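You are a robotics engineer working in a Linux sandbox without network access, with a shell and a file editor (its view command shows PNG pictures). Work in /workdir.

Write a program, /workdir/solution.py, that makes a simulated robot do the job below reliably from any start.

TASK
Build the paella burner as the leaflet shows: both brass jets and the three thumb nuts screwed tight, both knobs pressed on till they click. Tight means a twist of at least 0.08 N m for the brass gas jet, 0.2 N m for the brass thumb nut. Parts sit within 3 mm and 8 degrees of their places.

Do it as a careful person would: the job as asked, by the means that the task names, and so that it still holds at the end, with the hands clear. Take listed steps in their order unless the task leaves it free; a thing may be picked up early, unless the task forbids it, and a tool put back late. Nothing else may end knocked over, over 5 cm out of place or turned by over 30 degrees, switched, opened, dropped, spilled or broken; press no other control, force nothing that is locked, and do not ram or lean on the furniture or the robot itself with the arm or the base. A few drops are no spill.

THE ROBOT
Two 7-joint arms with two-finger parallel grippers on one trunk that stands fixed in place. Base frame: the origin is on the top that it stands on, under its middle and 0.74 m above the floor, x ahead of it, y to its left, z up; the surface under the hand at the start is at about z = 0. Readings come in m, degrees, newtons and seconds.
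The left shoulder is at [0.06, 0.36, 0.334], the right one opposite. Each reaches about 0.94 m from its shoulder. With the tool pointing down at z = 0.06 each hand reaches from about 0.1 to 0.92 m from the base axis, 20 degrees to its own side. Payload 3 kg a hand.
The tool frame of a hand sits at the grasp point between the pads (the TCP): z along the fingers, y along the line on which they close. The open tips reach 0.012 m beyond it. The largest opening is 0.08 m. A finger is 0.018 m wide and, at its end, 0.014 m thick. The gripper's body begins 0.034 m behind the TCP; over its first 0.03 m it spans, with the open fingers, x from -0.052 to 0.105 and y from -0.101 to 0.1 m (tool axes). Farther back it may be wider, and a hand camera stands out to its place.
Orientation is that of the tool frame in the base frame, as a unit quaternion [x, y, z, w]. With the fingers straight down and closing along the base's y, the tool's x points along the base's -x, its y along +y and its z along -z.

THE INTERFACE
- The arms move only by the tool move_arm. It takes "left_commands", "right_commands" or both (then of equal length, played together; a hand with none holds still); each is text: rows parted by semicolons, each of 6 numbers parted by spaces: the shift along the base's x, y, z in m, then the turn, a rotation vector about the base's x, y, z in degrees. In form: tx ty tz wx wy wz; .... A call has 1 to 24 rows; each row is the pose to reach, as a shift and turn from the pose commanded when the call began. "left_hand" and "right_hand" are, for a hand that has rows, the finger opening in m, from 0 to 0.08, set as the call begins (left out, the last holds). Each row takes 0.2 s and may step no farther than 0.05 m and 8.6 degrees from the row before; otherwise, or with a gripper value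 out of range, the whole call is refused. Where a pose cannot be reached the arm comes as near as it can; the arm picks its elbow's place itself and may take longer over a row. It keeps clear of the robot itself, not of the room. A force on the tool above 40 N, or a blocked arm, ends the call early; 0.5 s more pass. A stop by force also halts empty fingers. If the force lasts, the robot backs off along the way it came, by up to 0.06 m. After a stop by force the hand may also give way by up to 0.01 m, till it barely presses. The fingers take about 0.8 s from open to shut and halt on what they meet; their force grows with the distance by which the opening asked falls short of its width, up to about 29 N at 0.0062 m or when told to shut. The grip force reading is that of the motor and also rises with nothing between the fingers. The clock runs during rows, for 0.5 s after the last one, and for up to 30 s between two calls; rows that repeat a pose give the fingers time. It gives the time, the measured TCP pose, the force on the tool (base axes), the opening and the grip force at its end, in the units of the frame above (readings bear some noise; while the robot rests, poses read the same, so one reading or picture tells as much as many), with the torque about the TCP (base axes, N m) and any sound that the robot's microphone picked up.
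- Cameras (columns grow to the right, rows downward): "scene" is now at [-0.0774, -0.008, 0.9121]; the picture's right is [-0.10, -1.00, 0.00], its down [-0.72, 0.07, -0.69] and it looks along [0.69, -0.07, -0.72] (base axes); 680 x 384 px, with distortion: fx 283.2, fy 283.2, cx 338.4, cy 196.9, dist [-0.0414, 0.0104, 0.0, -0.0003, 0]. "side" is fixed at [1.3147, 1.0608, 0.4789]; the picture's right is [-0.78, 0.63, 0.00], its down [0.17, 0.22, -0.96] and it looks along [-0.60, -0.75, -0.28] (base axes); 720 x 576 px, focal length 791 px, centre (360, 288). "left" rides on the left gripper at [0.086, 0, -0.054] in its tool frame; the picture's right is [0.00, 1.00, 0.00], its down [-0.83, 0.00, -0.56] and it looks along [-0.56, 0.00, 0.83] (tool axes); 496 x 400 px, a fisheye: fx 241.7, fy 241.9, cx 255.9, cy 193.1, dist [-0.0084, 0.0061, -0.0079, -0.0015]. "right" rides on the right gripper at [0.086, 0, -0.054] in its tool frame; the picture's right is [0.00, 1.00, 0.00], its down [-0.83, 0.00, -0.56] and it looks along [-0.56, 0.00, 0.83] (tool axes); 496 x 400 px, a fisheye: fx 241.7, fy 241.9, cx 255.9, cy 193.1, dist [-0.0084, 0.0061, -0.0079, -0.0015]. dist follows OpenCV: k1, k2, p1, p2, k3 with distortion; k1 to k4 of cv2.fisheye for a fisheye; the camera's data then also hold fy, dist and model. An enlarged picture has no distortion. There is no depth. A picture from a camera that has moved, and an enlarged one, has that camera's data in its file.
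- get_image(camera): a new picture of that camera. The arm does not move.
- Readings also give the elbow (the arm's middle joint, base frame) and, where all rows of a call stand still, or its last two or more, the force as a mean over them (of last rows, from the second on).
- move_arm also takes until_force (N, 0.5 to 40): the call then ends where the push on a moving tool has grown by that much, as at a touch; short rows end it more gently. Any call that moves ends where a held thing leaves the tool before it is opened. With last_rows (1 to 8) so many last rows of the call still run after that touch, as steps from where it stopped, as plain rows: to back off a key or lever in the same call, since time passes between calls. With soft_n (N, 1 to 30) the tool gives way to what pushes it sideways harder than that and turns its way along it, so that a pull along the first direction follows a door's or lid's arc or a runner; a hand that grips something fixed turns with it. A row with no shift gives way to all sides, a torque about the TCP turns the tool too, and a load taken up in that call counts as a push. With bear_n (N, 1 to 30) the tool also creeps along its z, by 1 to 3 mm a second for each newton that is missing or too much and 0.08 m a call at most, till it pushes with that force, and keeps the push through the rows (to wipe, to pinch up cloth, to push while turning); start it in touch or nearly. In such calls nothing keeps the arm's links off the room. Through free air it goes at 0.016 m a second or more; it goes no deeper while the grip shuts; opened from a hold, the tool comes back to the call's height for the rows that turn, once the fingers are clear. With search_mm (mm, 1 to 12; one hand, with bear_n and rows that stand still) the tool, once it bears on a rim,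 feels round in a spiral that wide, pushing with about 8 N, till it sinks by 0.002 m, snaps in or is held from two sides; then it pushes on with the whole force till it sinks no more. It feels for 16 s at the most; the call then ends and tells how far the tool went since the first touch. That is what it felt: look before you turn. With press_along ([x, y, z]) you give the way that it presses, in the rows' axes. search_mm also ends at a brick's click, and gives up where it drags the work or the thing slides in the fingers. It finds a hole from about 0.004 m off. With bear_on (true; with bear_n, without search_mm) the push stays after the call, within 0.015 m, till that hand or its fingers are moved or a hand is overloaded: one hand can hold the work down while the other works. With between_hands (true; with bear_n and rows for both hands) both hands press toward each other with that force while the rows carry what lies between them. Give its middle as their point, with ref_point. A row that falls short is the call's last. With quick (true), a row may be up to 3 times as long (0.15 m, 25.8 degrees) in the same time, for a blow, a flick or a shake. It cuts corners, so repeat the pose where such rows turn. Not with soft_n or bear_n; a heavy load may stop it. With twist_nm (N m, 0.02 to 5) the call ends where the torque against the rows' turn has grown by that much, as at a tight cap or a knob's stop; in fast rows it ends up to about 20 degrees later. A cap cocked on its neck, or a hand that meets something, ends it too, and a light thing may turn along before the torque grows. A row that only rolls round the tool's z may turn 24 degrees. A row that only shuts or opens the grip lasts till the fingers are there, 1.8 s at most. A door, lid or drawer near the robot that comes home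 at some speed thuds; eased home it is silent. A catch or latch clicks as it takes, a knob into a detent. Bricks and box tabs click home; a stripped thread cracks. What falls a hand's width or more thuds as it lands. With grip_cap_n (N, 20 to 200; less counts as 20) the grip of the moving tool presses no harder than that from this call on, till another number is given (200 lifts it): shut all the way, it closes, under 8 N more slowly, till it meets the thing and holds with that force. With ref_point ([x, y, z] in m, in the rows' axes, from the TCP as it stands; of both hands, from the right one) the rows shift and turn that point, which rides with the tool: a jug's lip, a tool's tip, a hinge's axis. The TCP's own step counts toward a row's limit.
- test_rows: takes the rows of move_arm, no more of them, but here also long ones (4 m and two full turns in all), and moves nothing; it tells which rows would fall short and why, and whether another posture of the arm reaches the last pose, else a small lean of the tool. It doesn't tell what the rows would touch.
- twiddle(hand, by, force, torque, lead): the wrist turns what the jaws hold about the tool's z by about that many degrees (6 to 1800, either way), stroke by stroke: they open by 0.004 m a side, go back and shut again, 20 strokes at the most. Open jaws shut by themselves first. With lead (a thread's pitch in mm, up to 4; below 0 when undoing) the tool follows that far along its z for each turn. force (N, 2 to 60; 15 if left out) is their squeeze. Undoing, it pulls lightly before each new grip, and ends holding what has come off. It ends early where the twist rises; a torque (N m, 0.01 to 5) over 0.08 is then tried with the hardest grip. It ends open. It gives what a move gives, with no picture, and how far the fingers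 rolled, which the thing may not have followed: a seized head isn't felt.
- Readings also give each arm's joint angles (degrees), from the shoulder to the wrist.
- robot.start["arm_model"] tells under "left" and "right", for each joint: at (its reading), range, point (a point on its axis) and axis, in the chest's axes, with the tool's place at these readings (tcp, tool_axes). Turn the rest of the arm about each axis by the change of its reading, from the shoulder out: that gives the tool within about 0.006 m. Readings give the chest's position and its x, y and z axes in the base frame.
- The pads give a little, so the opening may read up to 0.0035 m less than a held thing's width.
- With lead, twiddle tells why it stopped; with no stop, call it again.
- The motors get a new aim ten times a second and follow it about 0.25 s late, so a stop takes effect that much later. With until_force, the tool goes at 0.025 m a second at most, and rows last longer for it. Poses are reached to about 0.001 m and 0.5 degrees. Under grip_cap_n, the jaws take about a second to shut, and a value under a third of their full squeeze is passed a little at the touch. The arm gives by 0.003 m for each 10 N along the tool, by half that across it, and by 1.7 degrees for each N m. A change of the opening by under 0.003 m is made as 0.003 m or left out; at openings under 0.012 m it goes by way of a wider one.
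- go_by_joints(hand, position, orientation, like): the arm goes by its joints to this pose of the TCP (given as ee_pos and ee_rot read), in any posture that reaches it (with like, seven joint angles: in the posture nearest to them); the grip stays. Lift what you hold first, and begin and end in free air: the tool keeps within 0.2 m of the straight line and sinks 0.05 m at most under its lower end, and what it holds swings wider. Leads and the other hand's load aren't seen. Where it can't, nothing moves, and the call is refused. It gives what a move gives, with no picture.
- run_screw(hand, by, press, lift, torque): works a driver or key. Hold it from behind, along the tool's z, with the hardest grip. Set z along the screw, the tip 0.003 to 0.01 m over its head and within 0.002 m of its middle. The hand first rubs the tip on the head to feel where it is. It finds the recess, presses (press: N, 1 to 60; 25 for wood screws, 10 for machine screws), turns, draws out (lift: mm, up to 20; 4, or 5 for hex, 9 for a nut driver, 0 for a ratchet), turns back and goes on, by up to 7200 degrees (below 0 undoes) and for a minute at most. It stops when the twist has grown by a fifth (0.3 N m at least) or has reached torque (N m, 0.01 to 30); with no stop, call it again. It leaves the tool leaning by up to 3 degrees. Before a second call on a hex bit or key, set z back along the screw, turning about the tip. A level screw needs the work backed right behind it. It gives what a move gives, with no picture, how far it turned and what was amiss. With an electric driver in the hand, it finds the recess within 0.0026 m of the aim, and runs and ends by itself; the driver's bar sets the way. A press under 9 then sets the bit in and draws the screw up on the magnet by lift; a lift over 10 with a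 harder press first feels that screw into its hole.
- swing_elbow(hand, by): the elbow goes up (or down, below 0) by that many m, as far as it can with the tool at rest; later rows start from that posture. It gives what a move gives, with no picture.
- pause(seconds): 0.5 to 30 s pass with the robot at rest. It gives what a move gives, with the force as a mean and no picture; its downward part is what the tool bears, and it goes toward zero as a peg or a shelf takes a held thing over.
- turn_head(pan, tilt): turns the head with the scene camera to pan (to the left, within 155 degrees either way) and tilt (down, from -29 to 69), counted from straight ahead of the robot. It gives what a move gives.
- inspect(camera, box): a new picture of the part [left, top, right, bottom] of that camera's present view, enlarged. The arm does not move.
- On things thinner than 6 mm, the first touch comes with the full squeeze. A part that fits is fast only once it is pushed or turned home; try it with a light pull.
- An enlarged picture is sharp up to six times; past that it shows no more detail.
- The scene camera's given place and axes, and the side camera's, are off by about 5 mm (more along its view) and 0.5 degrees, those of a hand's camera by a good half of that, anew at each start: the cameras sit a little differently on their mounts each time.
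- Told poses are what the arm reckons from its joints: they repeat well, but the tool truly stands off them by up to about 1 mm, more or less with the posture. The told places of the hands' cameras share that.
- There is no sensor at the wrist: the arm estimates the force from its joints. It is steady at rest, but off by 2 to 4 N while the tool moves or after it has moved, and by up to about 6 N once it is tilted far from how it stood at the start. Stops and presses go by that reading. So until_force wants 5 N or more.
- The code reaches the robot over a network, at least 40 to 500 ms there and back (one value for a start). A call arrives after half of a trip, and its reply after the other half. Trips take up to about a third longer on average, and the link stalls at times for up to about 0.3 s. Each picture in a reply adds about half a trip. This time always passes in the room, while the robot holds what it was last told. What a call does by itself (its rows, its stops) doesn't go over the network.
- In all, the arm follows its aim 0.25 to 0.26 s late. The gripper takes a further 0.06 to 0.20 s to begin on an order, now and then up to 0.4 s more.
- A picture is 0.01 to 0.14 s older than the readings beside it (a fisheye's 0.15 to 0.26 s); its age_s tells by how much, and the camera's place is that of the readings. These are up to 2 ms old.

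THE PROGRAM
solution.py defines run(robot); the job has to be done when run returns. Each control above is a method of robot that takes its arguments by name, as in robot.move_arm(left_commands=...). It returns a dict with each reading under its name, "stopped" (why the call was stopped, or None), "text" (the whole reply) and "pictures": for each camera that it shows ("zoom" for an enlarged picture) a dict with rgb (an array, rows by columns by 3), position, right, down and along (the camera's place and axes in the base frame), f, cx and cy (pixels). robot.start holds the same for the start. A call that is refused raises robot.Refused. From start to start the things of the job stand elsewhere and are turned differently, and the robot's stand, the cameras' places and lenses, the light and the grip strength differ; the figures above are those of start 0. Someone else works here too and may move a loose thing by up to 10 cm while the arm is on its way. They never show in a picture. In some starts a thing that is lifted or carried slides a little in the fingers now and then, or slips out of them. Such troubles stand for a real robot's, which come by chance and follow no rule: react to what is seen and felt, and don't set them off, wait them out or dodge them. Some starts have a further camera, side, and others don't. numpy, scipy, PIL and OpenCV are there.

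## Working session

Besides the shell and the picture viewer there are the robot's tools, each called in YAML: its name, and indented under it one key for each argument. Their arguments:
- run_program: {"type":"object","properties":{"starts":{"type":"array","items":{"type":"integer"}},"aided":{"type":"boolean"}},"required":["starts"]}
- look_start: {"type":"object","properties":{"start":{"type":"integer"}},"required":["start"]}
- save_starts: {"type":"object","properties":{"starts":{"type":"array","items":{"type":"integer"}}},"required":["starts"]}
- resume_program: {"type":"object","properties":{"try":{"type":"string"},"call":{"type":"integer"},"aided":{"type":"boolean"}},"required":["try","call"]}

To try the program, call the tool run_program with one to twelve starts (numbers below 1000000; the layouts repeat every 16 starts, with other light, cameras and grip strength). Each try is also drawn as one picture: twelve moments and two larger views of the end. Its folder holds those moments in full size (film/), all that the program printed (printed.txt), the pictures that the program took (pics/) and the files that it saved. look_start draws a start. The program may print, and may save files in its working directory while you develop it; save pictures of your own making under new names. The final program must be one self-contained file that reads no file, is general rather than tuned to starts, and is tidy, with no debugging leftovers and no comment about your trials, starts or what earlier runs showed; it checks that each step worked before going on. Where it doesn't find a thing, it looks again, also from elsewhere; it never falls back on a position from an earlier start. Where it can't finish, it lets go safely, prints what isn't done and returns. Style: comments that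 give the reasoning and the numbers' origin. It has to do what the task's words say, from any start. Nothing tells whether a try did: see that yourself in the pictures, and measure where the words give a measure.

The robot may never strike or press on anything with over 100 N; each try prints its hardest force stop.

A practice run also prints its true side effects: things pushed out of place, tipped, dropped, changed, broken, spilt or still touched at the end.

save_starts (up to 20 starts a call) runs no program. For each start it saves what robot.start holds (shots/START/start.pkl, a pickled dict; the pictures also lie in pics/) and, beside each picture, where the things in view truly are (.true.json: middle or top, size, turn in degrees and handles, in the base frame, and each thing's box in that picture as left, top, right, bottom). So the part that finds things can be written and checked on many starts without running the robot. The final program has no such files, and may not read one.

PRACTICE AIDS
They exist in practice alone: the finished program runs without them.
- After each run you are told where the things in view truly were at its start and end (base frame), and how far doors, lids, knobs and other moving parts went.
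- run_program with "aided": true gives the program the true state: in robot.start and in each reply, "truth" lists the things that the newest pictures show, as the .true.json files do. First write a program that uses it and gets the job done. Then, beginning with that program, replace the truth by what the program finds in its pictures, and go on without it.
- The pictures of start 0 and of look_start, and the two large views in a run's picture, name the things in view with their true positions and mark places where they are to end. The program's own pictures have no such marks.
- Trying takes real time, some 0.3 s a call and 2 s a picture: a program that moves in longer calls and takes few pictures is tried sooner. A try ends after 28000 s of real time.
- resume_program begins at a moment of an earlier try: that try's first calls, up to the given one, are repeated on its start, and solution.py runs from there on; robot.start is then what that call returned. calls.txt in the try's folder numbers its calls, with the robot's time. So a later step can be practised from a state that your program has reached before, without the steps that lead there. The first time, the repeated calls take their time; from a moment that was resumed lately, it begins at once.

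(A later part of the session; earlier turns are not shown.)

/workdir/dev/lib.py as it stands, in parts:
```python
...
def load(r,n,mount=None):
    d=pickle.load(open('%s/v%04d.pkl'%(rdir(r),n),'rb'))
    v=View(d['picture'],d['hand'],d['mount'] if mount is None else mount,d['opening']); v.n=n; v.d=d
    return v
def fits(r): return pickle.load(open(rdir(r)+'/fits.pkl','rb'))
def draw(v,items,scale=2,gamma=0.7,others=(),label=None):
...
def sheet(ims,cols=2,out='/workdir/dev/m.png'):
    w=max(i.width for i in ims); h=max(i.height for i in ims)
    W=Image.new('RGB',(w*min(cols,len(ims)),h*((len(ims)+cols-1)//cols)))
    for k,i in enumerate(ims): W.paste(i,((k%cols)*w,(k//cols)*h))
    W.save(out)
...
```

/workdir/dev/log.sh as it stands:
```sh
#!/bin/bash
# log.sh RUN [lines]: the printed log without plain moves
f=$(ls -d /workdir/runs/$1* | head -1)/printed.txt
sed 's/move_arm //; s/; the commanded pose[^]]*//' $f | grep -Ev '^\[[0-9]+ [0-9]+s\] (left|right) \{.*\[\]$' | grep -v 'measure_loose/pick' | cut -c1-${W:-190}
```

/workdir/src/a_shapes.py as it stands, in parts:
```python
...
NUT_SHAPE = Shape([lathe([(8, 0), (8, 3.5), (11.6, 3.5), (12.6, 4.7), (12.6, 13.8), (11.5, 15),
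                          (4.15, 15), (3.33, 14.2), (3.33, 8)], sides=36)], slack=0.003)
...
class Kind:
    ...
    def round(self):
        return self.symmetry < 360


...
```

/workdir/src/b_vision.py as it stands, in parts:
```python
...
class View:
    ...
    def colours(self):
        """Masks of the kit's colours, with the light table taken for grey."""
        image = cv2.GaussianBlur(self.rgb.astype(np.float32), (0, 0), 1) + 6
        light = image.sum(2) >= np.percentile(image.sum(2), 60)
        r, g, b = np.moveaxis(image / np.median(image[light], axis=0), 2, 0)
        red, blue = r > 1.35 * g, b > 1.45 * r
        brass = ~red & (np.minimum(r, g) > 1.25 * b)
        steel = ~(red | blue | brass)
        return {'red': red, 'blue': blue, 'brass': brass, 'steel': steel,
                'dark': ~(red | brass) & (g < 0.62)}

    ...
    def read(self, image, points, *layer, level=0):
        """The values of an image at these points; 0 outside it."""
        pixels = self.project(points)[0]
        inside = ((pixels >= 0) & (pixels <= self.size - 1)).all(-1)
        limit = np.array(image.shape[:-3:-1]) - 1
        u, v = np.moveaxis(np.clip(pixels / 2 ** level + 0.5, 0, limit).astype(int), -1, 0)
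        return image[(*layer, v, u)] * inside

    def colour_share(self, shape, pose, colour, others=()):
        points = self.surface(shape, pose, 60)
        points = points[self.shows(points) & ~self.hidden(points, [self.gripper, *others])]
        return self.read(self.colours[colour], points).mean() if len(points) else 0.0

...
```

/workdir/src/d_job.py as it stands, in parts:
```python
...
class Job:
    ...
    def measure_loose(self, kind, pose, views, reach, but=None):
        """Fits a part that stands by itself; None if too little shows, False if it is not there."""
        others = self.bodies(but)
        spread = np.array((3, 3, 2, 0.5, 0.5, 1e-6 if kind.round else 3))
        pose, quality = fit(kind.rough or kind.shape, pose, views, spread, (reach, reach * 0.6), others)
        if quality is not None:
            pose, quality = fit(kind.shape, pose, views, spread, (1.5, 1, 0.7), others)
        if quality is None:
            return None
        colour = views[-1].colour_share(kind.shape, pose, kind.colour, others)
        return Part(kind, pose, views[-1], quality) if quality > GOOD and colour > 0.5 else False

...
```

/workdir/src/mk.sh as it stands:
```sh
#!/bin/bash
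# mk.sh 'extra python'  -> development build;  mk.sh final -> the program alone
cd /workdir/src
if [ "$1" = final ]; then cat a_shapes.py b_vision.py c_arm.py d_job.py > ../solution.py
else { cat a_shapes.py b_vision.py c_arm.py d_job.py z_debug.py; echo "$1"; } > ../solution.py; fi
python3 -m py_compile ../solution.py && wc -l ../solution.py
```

resume_program:
  try: "020_start1"
  call: 530

```text
start 1: the program ran to its end; ended at 1158 s after 11 calls; force stops 0; side effects: none; picture: runs/022_start1/film.png
truly, at the start (base frame, m): paella burner base middle [0.525, -0.075, 0.045], turned 90.0 degrees; air collar middle [0.657, -0.36, 0.022], turned 90.0 degrees; small burner ring middle [0.506, -0.386, 0.019], turned -30.0 degrees; air collar middle [0.657, -0.295, 0.022], turned 90.0 degrees; large burner ring middle [0.506, -0.384, 0.019], turned 30.0 degrees; iron pan rest middle [0.599, 0.178, 0.022], turned 90.0 degrees; wind guard middle [0.541, 0.199, 0.039], turned 90.0 degrees; iron pan rest middle [0.599, 0.3, 0.022], turned 90.0 degrees; wind guard middle [0.486, 0.199, 0.039], turned 90.0 degrees; iron pan rest middle [0.659, 0.178, 0.022], turned 90.0 degrees; wind guard middle [0.431, 0.199, 0.039], turned 90.0 degrees; brass gas jet middle [0.657, -0.475, 0.014], turned 90.0 degrees; red gas knob middle [0.659, 0.267, 0.015], turned 90.0 degrees; brass gas jet middle [0.657, -0.42, 0.014], turned 90.0 degrees; red gas knob middle [0.659, 0.329, 0.015], turned 90.0 degrees; brass thumb nut middle [0.545, 0.329, 0.012], turned 90.0 degrees
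truly, at the end (base frame, m): paella burner base middle [0.525, -0.075, 0.045], turned 90.0 degrees; air collar middle [0.533, -0.096, 0.028], turned -179.0 degrees; small burner ring middle [0.501, -0.077, 0.05], turned -30.0 degrees; air collar middle [0.574, -0.031, 0.028], turned 180.0 degrees; large burner ring middle [0.501, -0.073, 0.05], turned 30.0 degrees; iron pan rest middle [0.404, -0.075, 0.083], turned -180.0 degrees; wind guard middle [0.541, 0.199, 0.039], turned 90.0 degrees; iron pan rest middle [0.544, 0.005, 0.083], turned 59.0 degrees; wind guard middle [0.486, 0.199, 0.039], turned 90.0 degrees; iron pan rest middle [0.544, -0.156, 0.083], turned -60.0 degrees; wind guard middle [0.431, 0.199, 0.039], turned 90.0 degrees; red gas knob middle [0.659, 0.267, 0.015], turned 90.0 degrees; red gas knob middle [0.659, 0.329, 0.015], turned 90.0 degrees; brass thumb nut middle [0.545, 0.329, 0.012], turned 90.0 degrees; brass thumb nut middle [0.488, 0.329, 0.012], turned 90.0 degrees; brass thumb nut middle [0.559, -0.181, 0.085], turned 107.0 degrees
[533 1136s]   fit#0 measure_base/check/build/run base [532, 533] (499.14 -74.86 1.47) yaw -0.12 lean (-0.04 -0.02) q 0.68
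[533 1136s]   fit#1 check/build/run/run thumb nut [532, 533] (560.55 -180.31 79.47) yaw 29.88 lean (0.31 -0.68) q 0.83
check thumb nut 0.8294261620206401 0.8291621327529923
[534 1141s] [-92.0, -40.1, 82.6, 103.6, 40.1, 84.5, -61.4]
[535 1145s] [-2.7, 1.8, 13.9, 106.3, -0.2, 71.9, -33.8]
[535 1145s] == checkpoint thumb nut
[536 1147s] parked right [34.2, 7.0, -52.1, 121.7, 7.1, 54.2, -67.1]
[538 1149s] pick thumb nut left seat 1 merit 7.3 (545.06 329.26 20.51) yaw -90.24 lean (-0.02 -0.08) -> (560.34 30.72 95.42) yaw -70.12 lean (-0.04 -0.02)
[541 1158s]   fit#11 measure_loose/pick/fetch thumb nut [541] (544.37 330.23 5.07) yaw -0.24 lean (0.45 -0.00) q 0.83
Traceback (most recent call last):
  File "solution.py", line 1290, in run
    try: _run(robot)
         ~~~~^^^^^^^
  File "solution.py", line 1201, in run
    job.build()
    ~~~~~~~~~^^
  File "solution.py", line 1304, in build
    _b(job)
    ~~^^^^^
  File "solution.py", line 1195, in build
    self.install(kind)
    ~~~~~~~~~~~~^^^^^^
  File "solution.py", line 1265, in g
    r = f(self, *a, **k)
  File "solution.py", line 1180, in install
    self.set_down() if self.held else self.fetch(kind)
                                      ~~~~~~~~~~^^^^^^
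  File "solution.py", line 1175, in fetch
    self.pick(self.plan(kind))
    ~~~~~~~~~^^^^^^^^^^^^^^^^^
  File "solution.py", line 1265, in g
    r = f(self, *a, **k)
  File "solution.py", line 1020, in pick
    raise Snag(f'the {kind.name} is no longer where it was seen')
<run_path>.Snag: the thumb nut is no longer where it was seen
[541 1158s] real time 20 cpu 2 views 4
```

```bash
cd /workdir/dev; cat lib.py | head -60; cat ov.py; python3 - <<'E'
import pickle
F=pickle.load(open('/workdir/runs/022_start1/fits.pkl','rb'))
for i,f in enumerate(F): print(i,f['name'],f['who'],f['views'],f['q'],f['pose'][:3,3].round(1))
E
```

```text
import pickle, sys, glob, time, json
import numpy as np
from PIL import Image, ImageDraw
for f in ('a_shapes','b_vision','c_arm','d_job'):
    exec(compile(open('/workdir/src/%s.py'%f).read(), '/workdir/src/%s.py'%f, 'exec'))
np.set_printoptions(precision=2, suppress=True, linewidth=200)
K={k.name:k for k in KINDS}
SH={'base':BASE_SHAPE}
for k in KINDS:
    SH[k.name]=k.shape
    if k.rough: SH[k.name+'~']=k.rough
def show(T): return '(%.2f %.2f %.2f) yaw %.2f lean (%.2f %.2f)' % (*T[:3, 3], yaw_of(T), *lean_of(T)[:2])
def rdir(r): return r if r.startswith('/') else glob.glob('/workdir/runs/%s*'%r)[0]
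def load(r,n,mount=None):
    d=pickle.load(open('%s/v%04d.pkl'%(rdir(r),n),'rb'))
    v=View(d['picture'],d['hand'],d['mount'] if mount is None else mount,d['opening']); v.n=n; v.d=d
    return v
def fits(r): return pickle.load(open(rdir(r)+'/fits.pkl','rb'))
def draw(v,items,scale=2,gamma=0.7,others=(),label=None):
    im=Image.fromarray((255*(v.rgb/255.)**gamma).astype(np.uint8)); im=im.resize((int(im.width*scale),int(im.height*scale)),Image.BICUBIC)
    d=ImageDraw.Draw(im)
    cols=[(255,0,0),(0,255,0),(255,0,255),(0,255,255),(255,255,0),(255,128,0)]
    for i,(s,T) in enumerate(items):
        p,_=v.outline(s,T,list(others)+[x for j,x in enumerate(items) if j!=i and x[0] is not s],4)
        for u,w in (v.project(p)[0]+0.5)*scale: d.ellipse((u-.8,w-.8,u+.8,w+.8),fill=cols[i%6])
    d.text((3,3),label or 'v%d'%v.n,fill=(255,255,0))
    return im
def sheet(ims,cols=2,out='/workdir/dev/m.png'):
    w=max(i.width for i in ims); h=max(i.height for i in ims)
    W=Image.new('RGB',(w*min(cols,len(ims)),h*((len(ims)+cols-1)//cols)))
    for k,i in enumerate(ims): W.paste(i,((k%cols)*w,(k//cols)*h))
    W.save(out)
class FakeArm(Arm):
    def __init__(self, side, a):
        self.side=side; self.sign = 1 if side == 'left' else -1
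        self.shoulder = np.array([60, 360 * self.sign]); self.aim,self.mount,self.told_mount,self.lens=a; self.pose=self.aim
def job_at(r,n):
    s=pickle.load(open('%s/c%04d.pkl'%(rdir(r),n),'rb'))
    job=Job.__new__(Job); job.arms=[FakeArm(x,a) for x,a in zip(('right','left'),s['arms'])]
    job.base = s['base']; job.spots = [(K[n],T) for n,T in s['spots']] if isinstance(s['spots'][0],tuple) else []; job.hints = s['hints']; job.held=None
    job.loose = [Part(K[n], T) for n, T in s['loose']]; job.built = {(K[n], i): Part(K[n], T) for (n, i), T in s['built'].items()}
    return job
# ov.py RUN SCALE COLS a,b c,d ...   each group: fit numbers drawn on the views of the first;  vN: a plain view
exec(open('/workdir/dev/lib.py').read())
r=sys.argv[1]; scale=float(sys.argv[2]); cols=int(sys.argv[3]); ims=[]
for g in sys.argv[4:]:
    if g.startswith('v'):
        ims.append(draw(load(r,int(g[1:])),[],scale)); continue
    F=fits(r); fs=[F[int(x)] for x in g.split(',')]
    for n in fs[0]['views']:
        v=load(r,n,fs[0]['mount'])
        ims.append(draw(v,[(SH[f['name']],f['pose']) for f in fs],scale,others=[(SH[s],T) for s,T in fs[0]['others'] if s and s not in [f['name'] for f in fs]],label='v%d fit %s'%(n,g)))
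sheet(ims,cols)
0 base measure_base/check/build/run [532, 533] 0.6804308797127468 [499.1 -74.9   1.5]
1 thumb nut check/build/run/run [532, 533] 0.8291621327529923 [ 560.5 -180.3   79.5]
2 knob measure_loose/survey/fetch/install [538] 0.8888888888888888 [660.6 328.7   2. ]
3 knob measure_loose/survey/fetch/install [538] 0.8787878787878788 [660.9 328.7   1.6]
4 knob measure_loose/survey/fetch/install [538] 0.8484848484848485 [660.  266.2   2.3]
5 knob measure_loose/survey/fetch/install [538] 0.8484848484848485 [660.1 266.2   2.1]
6 thumb nut measure_loose/survey/fetch/install [538] 0.6363636363636364 [488.2 329.7   4.2]
7 thumb nut measure_loose/survey/fetch/install [538] 0.6987951807228916 [488.2 329.9   4.4]
8 thumb nut measure_loose/survey/fetch/install [538] 0.7318840579710145 [545.2 329.2   3.8]
9 thumb nut measure_loose/survey/fetch/install [538] 0.7841726618705036 [545.1 329.3   4. ]
10 thumb nut measure_loose/pick/fetch [541] 0.7486486486486487 [544.4 329.6   4.4]
11 thumb nut measure_loose/pick/fetch [541] 0.8266666666666667 [544.4 330.2   5.1]
```

```bash
cd /workdir/dev; python3 - <<'E'
exec(open('lib.py').read())
v=load('022',541); F=fits('022'); T=F[11]['pose']
print(v.colour_share(NUT_SHAPE,T,'brass'), {k:round(v.colour_share(NUT_SHAPE,T,k),2) for k in v.colours})
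ims=[draw(v,[(NUT_SHAPE,T)],1.2,gamma=1)]
ims.append(Image.fromarray((v.colours['brass']*255).astype(np.uint8)).convert('RGB').resize(ims[0].size))
sheet(ims,2)
image=v.rgb.astype(float)+6; light = image.sum(2) >= np.percentile(image.sum(2), 60); print(np.median(image[light],axis=0))
E
```

```text
0.5 {'red': np.float64(0.03), 'blue': np.float64(0.0), 'brass': np.float64(0.5), 'steel': np.float64(0.47), 'dark': np.float64(0.0)}
[150. 171. 159.]
```

View /workdir/dev/m.png

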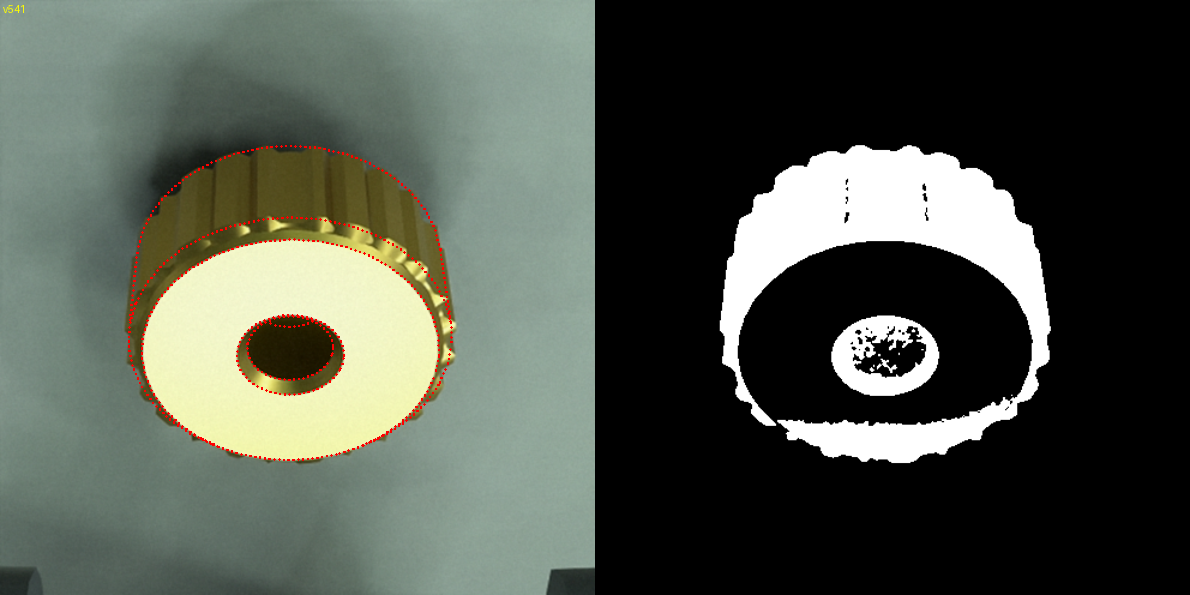

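```bash
cd /workdir/src; python3 - <<'E'
def sub(f,a,b,n=1):
    s=open(f).read(); assert s.count(a)>=1,(f,a); open(f,'w').write(s.replace(a,b))
sub('b_vision.py',"""        return {'red': red, 'blue': blue, 'brass': brass, 'steel': steel,
""","""        glare = (self.rgb.max(2) > 235) & (g > 1.2)         # bleaches a face of any colour
        return {'red': red | glare, 'blue': blue, 'brass': brass | glare, 'steel': steel,
""")
sub('d_job.py',"colour > 0.5","colour > 0.4")
E
tail -n 13 ../solution.py > /tmp/extra.py; head -1 /tmp/extra.py; ./mk.sh "$(cat /tmp/extra.py)"
```

```text
_b = Job.build
1309 ../solution.py
```

resume_program:
  try: "020_start1"
  call: 530

```text
start 1: the program ran to its end; ended at 1134 s after 0 calls; force stops 0; side effects: none; picture: runs/023_start1/film.png
truly, at the start (base frame, m): paella burner base middle [0.525, -0.075, 0.045], turned 90.0 degrees; air collar middle [0.657, -0.36, 0.022], turned 90.0 degrees; small burner ring middle [0.506, -0.386, 0.019], turned -30.0 degrees; air collar middle [0.657, -0.295, 0.022], turned 90.0 degrees; large burner ring middle [0.506, -0.384, 0.019], turned 30.0 degrees; iron pan rest middle [0.599, 0.178, 0.022], turned 90.0 degrees; wind guard middle [0.541, 0.199, 0.039], turned 90.0 degrees; iron pan rest middle [0.599, 0.3, 0.022], turned 90.0 degrees; wind guard middle [0.486, 0.199, 0.039], turned 90.0 degrees; iron pan rest middle [0.659, 0.178, 0.022], turned 90.0 degrees; wind guard middle [0.431, 0.199, 0.039], turned 90.0 degrees; brass gas jet middle [0.657, -0.475, 0.014], turned 90.0 degrees; red gas knob middle [0.659, 0.267, 0.015], turned 90.0 degrees; brass gas jet middle [0.657, -0.42, 0.014], turned 90.0 degrees; red gas knob middle [0.659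, 0.329, 0.015], turned 90.0 degrees; brass thumb nut middle [0.545, 0.329, 0.012], turned 90.0 degrees
truly, at the end (base frame, m): paella burner base middle [0.525, -0.075, 0.045], turned 90.0 degrees; air collar middle [0.533, -0.096, 0.028], turned -179.0 degrees; small burner ring middle [0.501, -0.077, 0.05], turned -30.0 degrees; air collar middle [0.574, -0.031, 0.028], turned 180.0 degrees; large burner ring middle [0.501, -0.073, 0.05], turned 30.0 degrees; iron pan rest middle [0.404, -0.075, 0.083], turned -180.0 degrees; wind guard middle [0.541, 0.199, 0.039], turned 90.0 degrees; iron pan rest middle [0.544, 0.005, 0.083], turned 59.0 degrees; wind guard middle [0.486, 0.199, 0.039], turned 90.0 degrees; iron pan rest middle [0.544, -0.156, 0.083], turned -60.0 degrees; wind guard middle [0.431, 0.199, 0.039], turned 90.0 degrees; red gas knob middle [0.659, 0.267, 0.015], turned 90.0 degrees; red gas knob middle [0.659, 0.329, 0.015], turned 90.0 degrees; brass thumb nut middle [0.545, 0.329, 0.012], turned 90.0 degrees; brass thumb nut middle [0.488, 0.329, 0.012], turned 90.0 degrees; brass thumb nut middle [0.559, -0.181, 0.085], turned 107.0 degrees
Traceback (most recent call last):
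  File "solution.py", line 1291, in run
    try: _run(robot)
         ~~~~^^^^^^^
  File "solution.py", line 1200, in run
    job = Job(robot)
  File "solution.py", line 735, in __init__
    self.arms = [Arm(robot, 'right'), Arm(robot, 'left')]
                 ~~~^^^^^^^^^^^^^^^^
  File "solution.py", line 566, in __init__
    self.lens = robot.start['pictures'][side]
                ~~~~~~~~~~~~~~~~~~~~~~~^^^^^^
KeyError: 'right'
[0 0s] real time 0 cpu 0 views 0
```

```bash
cd /workdir/src; ./mk.sh "RESUME='/workdir/runs/020_start1/c0406.pkl'
$(cat /tmp/extra.py)"
```

```text
1310 ../solution.py
```

resume_program:
  try: "020_start1"
  call: 530

```text
start 1: the program ran to its end; ended at 1663 s after 287 calls; force stops 0; side effects: none; picture: runs/024_start1/film.png
truly, at the start (base frame, m): paella burner base middle [0.525, -0.075, 0.045], turned 90.0 degrees; air collar middle [0.657, -0.36, 0.022], turned 90.0 degrees; small burner ring middle [0.506, -0.386, 0.019], turned -30.0 degrees; air collar middle [0.657, -0.295, 0.022], turned 90.0 degrees; large burner ring middle [0.506, -0.384, 0.019], turned 30.0 degrees; iron pan rest middle [0.599, 0.178, 0.022], turned 90.0 degrees; wind guard middle [0.541, 0.199, 0.039], turned 90.0 degrees; iron pan rest middle [0.599, 0.3, 0.022], turned 90.0 degrees; wind guard middle [0.486, 0.199, 0.039], turned 90.0 degrees; iron pan rest middle [0.659, 0.178, 0.022], turned 90.0 degrees; wind guard middle [0.431, 0.199, 0.039], turned 90.0 degrees; brass gas jet middle [0.657, -0.475, 0.014], turned 90.0 degrees; red gas knob middle [0.659, 0.267, 0.015], turned 90.0 degrees; brass gas jet middle [0.657, -0.42, 0.014], turned 90.0 degrees; red gas knob middle [0.659, 0.329, 0.015], turned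 90.0 degrees; brass thumb nut middle [0.545, 0.329, 0.012], turned 90.0 degrees
truly, at the end (base frame, m): paella burner base middle [0.525, -0.075, 0.045], turned 90.0 degrees; air collar middle [0.532, -0.095, 0.028], turned -179.0 degrees; small burner ring middle [0.501, -0.077, 0.05], turned -30.0 degrees; air collar middle [0.574, -0.031, 0.028], turned 180.0 degrees; large burner ring middle [0.501, -0.073, 0.05], turned 30.0 degrees; iron pan rest middle [0.404, -0.075, 0.083], turned -180.0 degrees; wind guard middle [0.62, -0.076, 0.045], turned -90.0 degrees; iron pan rest middle [0.544, 0.005, 0.083], turned 59.0 degrees; wind guard middle [0.437, -0.18, 0.045], turned 150.0 degrees; iron pan rest middle [0.544, -0.156, 0.083], turned -60.0 degrees; wind guard middle [0.438, 0.029, 0.045], turned 30.0 degrees; red gas knob middle [0.672, -0.11, 0.047], turned 87.0 degrees; red gas knob middle [0.601, 0.319, 0.015], turned 81.0 degrees; brass thumb nut middle [0.559, 0.03, 0.085], turned 98.0 degrees; brass thumb nut middle [0.376, -0.076, 0.085], turned 178.0 degrees; brass thumb nut middle [0.559, -0.181, 0.085], turned 107.0 degrees
.11 lean (0.01 0.03) q 0.96
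[804 1638s] move_arm left {'until_force': 6} (671.70 -109.10 55.10) yaw -39.99 lean (-0.04 -0.11) w 30.2 F [-1.4, 0.4, -1.0] T [-0.09, 0.05, -0.1] ["stopped in row 11 (left hand): the force on the tool changed by as much as was asked; the commanded pose now lies on the row's line, as far along as the tool got"]
gap 0.6411282882984679 [ 0.19 -0.29]
[806 1641s] move_arm left {} (671.50 -109.00 76.10) yaw -39.99 lean (-0.04 -0.11) w 38.3 F [-0.3, 1.4, -2.7] T [-0.28, -0.09, -0.21] []
[807 1642s] move_arm left {'left_hand': 0.0} (671.50 -109.00 76.00) yaw -39.99 lean (-0.04 -0.11) w 0.0 F [-0.3, 1.4, -2.6] T [-0.27, -0.1, -0.2] []
[808 1647s] move_arm left {'until_force': 32} (671.40 -109.60 68.30) yaw -39.99 lean (0.00 0.00) w 0.0 F [-2.4, 1.2, 0.2] T [-0.09, -0.15, -0.09] ['heard: snap', "stopped in row 21 (left hand): the force on the tool changed by as much as was asked; the commanded pose now lies on the row's line, as far along as the tool got"]
[811 1650s]   fit#101 measure_base/check/install base [810, 811] (497.53 -74.03 -0.32) yaw -0.16 lean (0.01 0.01) q 0.98
[811 1650s]   fit#102 check/install/build knob [810, 811] (671.30 -109.64 36.21) yaw -0.17 lean (-0.33 -0.46) q 0.72
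check knob 0.5273363706410789 0.715438950554995
[811 1650s] == checkpoint knob
[814 1655s] pick knob left seat 1 merit 7.7 (659.56 328.96 18.97) yaw 9.76 lean (0.11 -0.30) -> (671.65 -39.53 54.64) yaw -20.16 lean (0.01 0.01)
[817 1662s]   fit#106 measure_loose/pick/fetch knob [817] (661.92 326.38 2.79) yaw -0.24 lean (0.12 -0.26) q 0.06
Traceback (most recent call last):
  File "solution.py", line 1291, in run
    try: _run(robot)
         ~~~~^^^^^^^
  File "solution.py", line 1202, in run
    job.build()
    ~~~~~~~~~^^
  File "solution.py", line 1305, in build
    _b(job)
    ~~^^^^^
  File "solution.py", line 1196, in build
    self.install(kind)
    ~~~~~~~~~~~~^^^^^^
  File "solution.py", line 1266, in g
    r = f(self, *a, **k)
  File "solution.py", line 1181, in install
    self.set_down() if self.held else self.fetch(kind)
                                      ~~~~~~~~~~^^^^^^
  File "solution.py", line 1176, in fetch
    self.pick(self.plan(kind))
    ~~~~~~~~~^^^^^^^^^^^^^^^^^
  File "solution.py", line 1266, in g
    r = f(self, *a, **k)
  File "solution.py", line 1021, in pick
    raise Snag(f'the {kind.name} is no longer where it was seen')
<run_path>.Snag: the knob is no longer where it was seen
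[817 1662s] real time 768 cpu 11 views 40
```

```bash
cd /workdir; W=170 dev/log.sh 024 | grep -v '^stroke [1-9]' | sed -n '3,120p' | grep -v Traceback | head -110
```

```text
check thumb nut 0.8666436177136808 0.8326086956521739
[534 1141s] [-91.5, -40.0, 82.3, 103.9, 40.2, 84.2, -61.2]
[535 1145s] [-3.5, 1.5, 14.7, 106.6, 0.0, 71.7, -33.9]
[535 1145s] == checkpoint thumb nut
[536 1147s] parked right [34.2, 7.0, -52.1, 121.9, 7.1, 53.9, -67.0]
[538 1150s] pick thumb nut left seat 1 merit 7.3 (545.04 329.19 20.45) yaw -90.24 lean (-0.02 -0.07) -> (560.32 30.72 95.34) yaw -70.12 lean (-0.04 -0.01)
[545 1166s] picked w 22.3 (0.27 0.06 -16.76) yaw 89.92 lean (0.20 0.12) q [-7.7, 25.1, 9.1, 138.1, -13.9, 17.6, -76.2] grip 32.1
[545 1166s] == checkpoint insert
[550 1173s]   fit#14 measure_held/line_up/insert thumb nut [549, 550] (0.42 -0.26 -17.09) yaw 89.92 lean (0.23 -0.24) q 0.89
[550 1173s]   fit#15 measure_base/line_up/insert base [549, 550] (497.11 -74.52 -0.10) yaw -0.14 lean (0.09 0.06) q 0.79
[552 1179s] left {'until_force': 6} (558.10 31.80 100.40) yaw -69.89 lean (0.29 0.22) w 22.3 F [-1.0, -1.5, -1.3] T [0.12, -0.11, 0.02] ["stopped in row 8 (left hand): th
gap 5.804657861278088 [-0.54  0.52]
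sector -70.00356975985068 -220.00356975985068
stroke 0.8 [22.3 22.3]
stroke 0.4 [22.3 22.3]
stroke -0.0 [22.7 22.7 22.7 22.7 22.3 22.3 23.2 22.3 23.  22.7]
stroke -0.4 [23.  22.7]
[628 1306s]   fit#16 measure_base/check/install base [627, 628] (497.30 -74.42 0.18) yaw -0.16 lean (-0.03 -0.00) q 0.83
[628 1306s]   fit#17 check/install/build thumb nut [627, 628] (559.09 30.85 77.64) yaw 19.84 lean (-0.00 -0.54) q 0.82
check thumb nut 0.5541116665145983 0.8246392896781354
[628 1306s] == checkpoint thumb nut
[632 1317s] pick thumb nut left seat 2 merit 6.7 (487.72 329.19 20.96) yaw -90.24 lean (0.05 -0.10) -> (375.29 -74.04 94.17) yaw 9.84 lean (-0.03 -0.00)
[639 1332s] picked w 22.3 (0.45 -0.05 -16.88) yaw 90.08 lean (-0.17 0.05) q [11.7, 19.9, -5.8, 149.0, 8.2, 11.2, -92.0] grip 32.2
[639 1332s] == checkpoint insert
[644 1340s]   fit#26 measure_held/line_up/insert thumb nut [643, 644] (-0.14 -0.36 -17.09) yaw 90.08 lean (-0.34 -0.63) q 0.95
[644 1340s]   fit#27 measure_base/line_up/insert base [643, 644] (497.88 -75.46 -0.00) yaw -0.09 lean (0.06 0.03) q 0.85
[646 1345s] left {'until_force': 6} (375.90 -74.90 100.30) yaw 9.76 lean (0.29 0.60) w 22.3 F [-2.0, 1.4, 0.5] T [-0.14, -0.24, 0.07] ["stopped in row 8 (left hand): the 
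gap 5.645821492004259 [-0.32  0.15]
sector 9.859004623246705 -140.1409953767533
stroke 0.6 [22.3 22.3]
stroke 0.2 [22.3 22.3]
stroke -0.2 [22.7 22.7 22.7 22.7 22.3 22.3 23.2 22.3 23.  22.5]
stroke -0.6 [22.9 22.7]
[722 1475s]   fit#28 measure_base/check/install base [721, 722] (497.62 -74.98 0.27) yaw -0.04 lean (0.01 0.01) q 0.8
[722 1475s]   fit#29 check/install/build thumb nut [721, 722] (376.14 -74.32 77.98) yaw 99.95 lean (0.65 -0.23) q 0.8
check thumb nut 0.7946804581347813 0.802646085997795
[722 1475s] == checkpoint wind guard
[725 1482s] pick wind guard left seat 0 merit 6.9 (527.12 211.24 68.22) yaw 84.64 lean (0.09 0.03) -> (632.11 -86.86 74.26) yaw -95.04 lean (0.01 0.01)
[732 1497s] picked w 2.5 (-11.27 -0.31 -64.34) yaw 95.19 lean (0.22 0.07) q [28.2, 17.9, -9.5, 139.0, 6.9, 23.2, 97.5] grip 32.2
[732 1497s] == checkpoint insert
[738 1509s]   fit#44 measure_held/line_up/insert wind guard [737, 738] (-11.32 -0.18 -64.09) yaw 94.83 lean (0.11 0.16) q 0.97
[738 1509s]   fit#45 measure_base/line_up/insert base [737, 738] (497.65 -74.17 -0.41) yaw -0.21 lean (0.00 -0.01) q 0.9
gap 0.37652036297055247 [ 0.63 -0.39]
[744 1521s]   fit#46 measure_base/check/install base [743, 744] (497.49 -74.11 0.05) yaw -0.16 lean (-0.01 0.01) q 0.88
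[744 1521s]   fit#47 check/install/build wind guard [743, 744] (633.05 -75.00 10.19) yaw -0.22 lean (0.04 -0.01) q 0.98
check wind guard 0.829507217999355 0.9795918367346939
[744 1521s] == checkpoint wind guard
[748 1528s] pick wind guard left seat 1 merit 7.3 (416.50 199.82 68.18) yaw -90.40 lean (0.02 0.00) -> (430.33 43.01 74.04) yaw -150.16 lean (-0.01 0.01)
[755 1541s] picked w 3.4 (-0.21 0.06 -64.46) yaw -90.18 lean (0.06 0.19) q [19.1, 6.9, 4.7, 157.5, -1.5, 15.6, -65.1] grip 31.8
[755 1541s] == checkpoint insert
[760 1550s]   fit#56 measure_held/line_up/insert wind guard [759, 760] (-0.09 -0.71 -65.10) yaw -90.31 lean (-0.08 0.34) q 0.96
[760 1550s]   fit#57 measure_base/line_up/insert base [759, 760] (497.26 -74.82 0.19) yaw -0.37 lean (0.02 0.01) q 0.9
gap -0.5433194617436357 [-0.   -0.22]
[766 1561s]   fit#58 measure_base/check/install base [765, 766] (497.14 -74.60 0.25) yaw -0.17 lean (0.01 0.00) q 0.82
[766 1561s]   fit#59 check/install/build wind guard [765, 766] (430.63 42.36 10.18) yaw 119.70 lean (-0.01 0.01) q 0.97
check wind guard 0.759216504588116 0.9671179883945842
[766 1561s] == checkpoint wind guard
[769 1568s] pick wind guard left seat 2 merit 7.4 (471.38 199.70 68.20) yaw -90.39 lean (0.05 -0.02) -> (429.30 -191.34 74.22) yaw -30.17 lean (0.01 0.00)
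[776 1581s] picked w 3.4 (-0.27 -0.16 -64.33) yaw -89.95 lean (-0.14 0.09) q [24.7, 12.3, -3.0, 148.4, 2.0, 19.1, -70.6] grip 31.9
[776 1581s] == checkpoint insert
[781 1592s]   fit#68 measure_held/line_up/insert wind guard [780, 781] (-0.29 -0.64 -64.90) yaw -90.40 lean (-0.04 0.22) q 0.97
[781 1592s]   fit#69 measure_base/line_up/insert base [780, 781] (498.14 -75.00 0.29) yaw -0.23 lean (0.01 0.01) q 0.88
gap -0.7995801790639803 [-0.   -0.16]
[787 1603s]   fit#70 measure_base/check/install base [786, 787] (498.23 -74.64 0.25) yaw -0.11 lean (0.00 0.01) q 0.83
[787 1603s]   fit#71 check/install/build wind guard [786, 787] (430.05 -191.40 10.10) yaw -120.16 lean (0.14 -0.06) q 0.98
check wind guard 0.5823216590127666 0.9787234042553191
[787 1603s] == checkpoint knob
[790 1609s] pick knob left seat 0 merit 5.0 (659.44 267.39 19.34) yaw -40.24 lean (0.13 -0.38) -> (672.17 -109.97 55.22) yaw -40.11 lean (0.00 0.01)
[797 1623s] picked w 30.4 (0.32 -0.06 -17.91) yaw 39.89 lean (-0.21 -0.09) q [11.8, 36.9, -2.9, 113.7, 4.1, 29.1, -34.1] grip 32.3
[797 1623s] == checkpoint insert
[802 1631s]   fit#80 measure_held/line_up/insert knob [801, 802] (0.41 -0.42 -17.93) yaw 39.89 lean (0.10 0.05) q 0.75
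[802 1631s]   fit#81 measure_held/line_up/insert knob [801, 802] (1.90 -0.25 -18.58) yaw 39.81 lean (0.60 -3.58) q 0.59
[802 1631s]   fit#82 measure_held/line_up/insert knob [801, 802] (-0.10 -0.43 -23.10) yaw 39.89 lean (-0.57 0.63) q 0.38
[802 1631s]   fit#83 measure_held/line_up/insert knob [801, 802] (-1.05 -0.55 -25.98) yaw 39.93 lean (-2.16 2.64) q 0.34
[802 1631s]   fit#84 measure_held/line_up/insert knob [801, 802] (0.38 -0.43 -17.96) yaw 39.90 lean (0.04 0.21) q 0.75
[802 1631s]   fit#85 measure_held/line_up/insert knob [801, 802] (0.55 -0.42 -18.08) yaw 39.89 lean (0.09 0.23) q 0.76
[802 1631s]   fit#86 measure_held/line_up/insert knob [801, 802] (-2.55 -0.56 -23.31) yaw 39.86 lean (-0.98 8.23) q 0.38
[802 1631s]   fit#87 measure_held/line_up/insert knob [801, 802] (-0.87 -0.53 -26.28) yaw 39.82 lean (-2.33 3.79) q 0.35
[802 1631s]   fit#88 measure_held/line_up/insert knob [801, 802] (0.42 -0.42 -17.92) yaw 39.88 lean (0.11 -0.03) q 0.76
[802 1631s]   fit#89 measure_held/line_up/insert knob [801, 802] (2.24 -0.17 -18.66) yaw 39.80 lean (0.77 -4.86) q 0.59
[802 1631s]   fit#90 measure_held/line_up/insert knob [801, 802] (3.82 0.41 -23.83) yaw 39.87 lean (-0.12 -9.29) q 0.38
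[802 1631s]   fit#91 measure_held/line_up/insert knob [801, 802] (0.31 -0.34 -26.59) yaw 39.91 lean (-0.39 -2.63) q 0.37
[802 1631s]   fit#92 measure_held/line_up/insert knob [801, 802] (0.37 -0.43 -17.98) yaw 39.94 lean (0.05 0.32) q 0.75
[802 1631s]   fit#93 measure_held/line_up/insert knob [801, 802] (0.65 -0.42 -18.19) yaw 39.92 lean (0.06 0.35) q 0.73
[802 1631s]   fit#94 measure_held/line_up/insert knob [801, 802] (-2.85 -0.52 -23.75) yaw 39.85 lean (-0.92 9.97) q 0.37
[802 1631s]   fit#95 measure_held/line_up/insert knob [801, 802] (-2.22 -0.61 -25.46) yaw 39.78 lean (-1.62 8.15) q 0.37
[802 1631s]   fit#96 measure_held/line_up/insert knob [801, 802] (0.42 -0.41 -17.87) yaw 39.83 lean (0.12 -0.18) q 0.76
[802 1631s]   fit#97 measure_held/line_up/insert knob [801, 802] (3.72 0.22 -19.12) yaw 39.68 lean (1.57 -9.65) q 0.61
[802 1631s]   fit#98 measure_held/line_up/insert knob [801, 802] (4.59 0.45 -22.87) yaw 39.85 lean (-0.05 -12.37) q 0.35
[802 1631s]   fit#99 measure_held/line_up/insert knob [801, 802] (1.86 -0.17 -27.06) yaw 39.89 lean (-0.18 -7.65) q 0.38
[802 1631s]   fit#100 measure_base/line_up/insert base [801, 802] (497.57 -74.06 -0.36) yaw -0.11 lean (0.01 0.03) q 0.96
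[804 1638s] left {'until_force': 6} (671.70 -109.10 55.10) yaw -39.99 lean (-0.04 -0.11) w 30.2 F [-1.4, 0.4, -1.0] T [-0.09, 0.05, -0.1] ["stopped in row 11 (left hand):
gap 0.6411282882984679 [ 0.19 -0.29]
[808 1647s] left {'until_force': 32} (671.40 -109.60 68.30) yaw -39.99 lean (0.00 0.00) w 0.0 F [-2.4, 1.2, 0.2] T [-0.09, -0.15, -0.09] ['heard: snap', "stopped in row 2
[811 1650s]   fit#101 measure_base/check/install base [810, 811] (497.53 -74.03 -0.32) yaw -0.16 lean (0.01 0.01) q 0.98
[811 1650s]   fit#102 check/install/build knob [810, 811] (671.30 -109.64 36.21) yaw -0.17 lean (-0.33 -0.46) q 0.72
check knob 0.5273363706410789 0.715438950554995
[811 1650s] == checkpoint knob
[814 1655s] pick knob left seat 1 merit 7.7 (659.56 328.96 18.97) yaw 9.76 lean (0.11 -0.30) -> (671.65 -39.53 54.64) yaw -20.16 lean (0.01 0.01)
  File "solution.py", line 1291, in run
    try: _run(robot)
         ~~~~^^^^^^^
  File "solution.py", line 1202, in run
    job.build()
    ~~~~~~~~~^^
  File "solution.py", line 1305, in build
    _b(job)
    ~~^^^^^
  File "solution.py", line 1196, in build
    self.install(kind)
```

```bash
cd /workdir/dev; python3 ov.py 024 1.1 3 v793 v801 v802 v810 v811 v817; ls ../runs/024_start1/ | head -30; ls /workdir/dev
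```

```text
c0535.pkl
c0545.pkl
c0628.pkl
c0639.pkl
c0722.pkl
c0732.pkl
c0744.pkl
c0755.pkl
c0766.pkl
c0776.pkl
c0787.pkl
c0797.pkl
c0811.pkl
calls.txt
film
film.png
fits.pkl
pics
printed.txt
solution.py
v0532.pkl
v0533.pkl
v0538.pkl
v0541.pkl
v0549.pkl
v0550.pkl
v0627.pkl
v0628.pkl
v0632.pkl
v0635.pkl
Pb.pkl
Pb2.pkl
Pb3.pkl
Pl.pkl
e1.py
e2.py
e3.py
e4.py
e5.py
geo.py
lib.py
log.sh
m.png
m1.png
mbase.py
mont.py
mparts.py
o0.png
o1.png
o2.png
o3.png
o4.png
o5.png
o6.png
o7.png
ov.py
t1.py
t10.py
t11.py
t12.py
t13.py
t14.py
t15.py
t2.py
t3.py
t4.py
t5.py
t6.py
t7.py
t8.py
t9.py
x1.py
xlib.py
```

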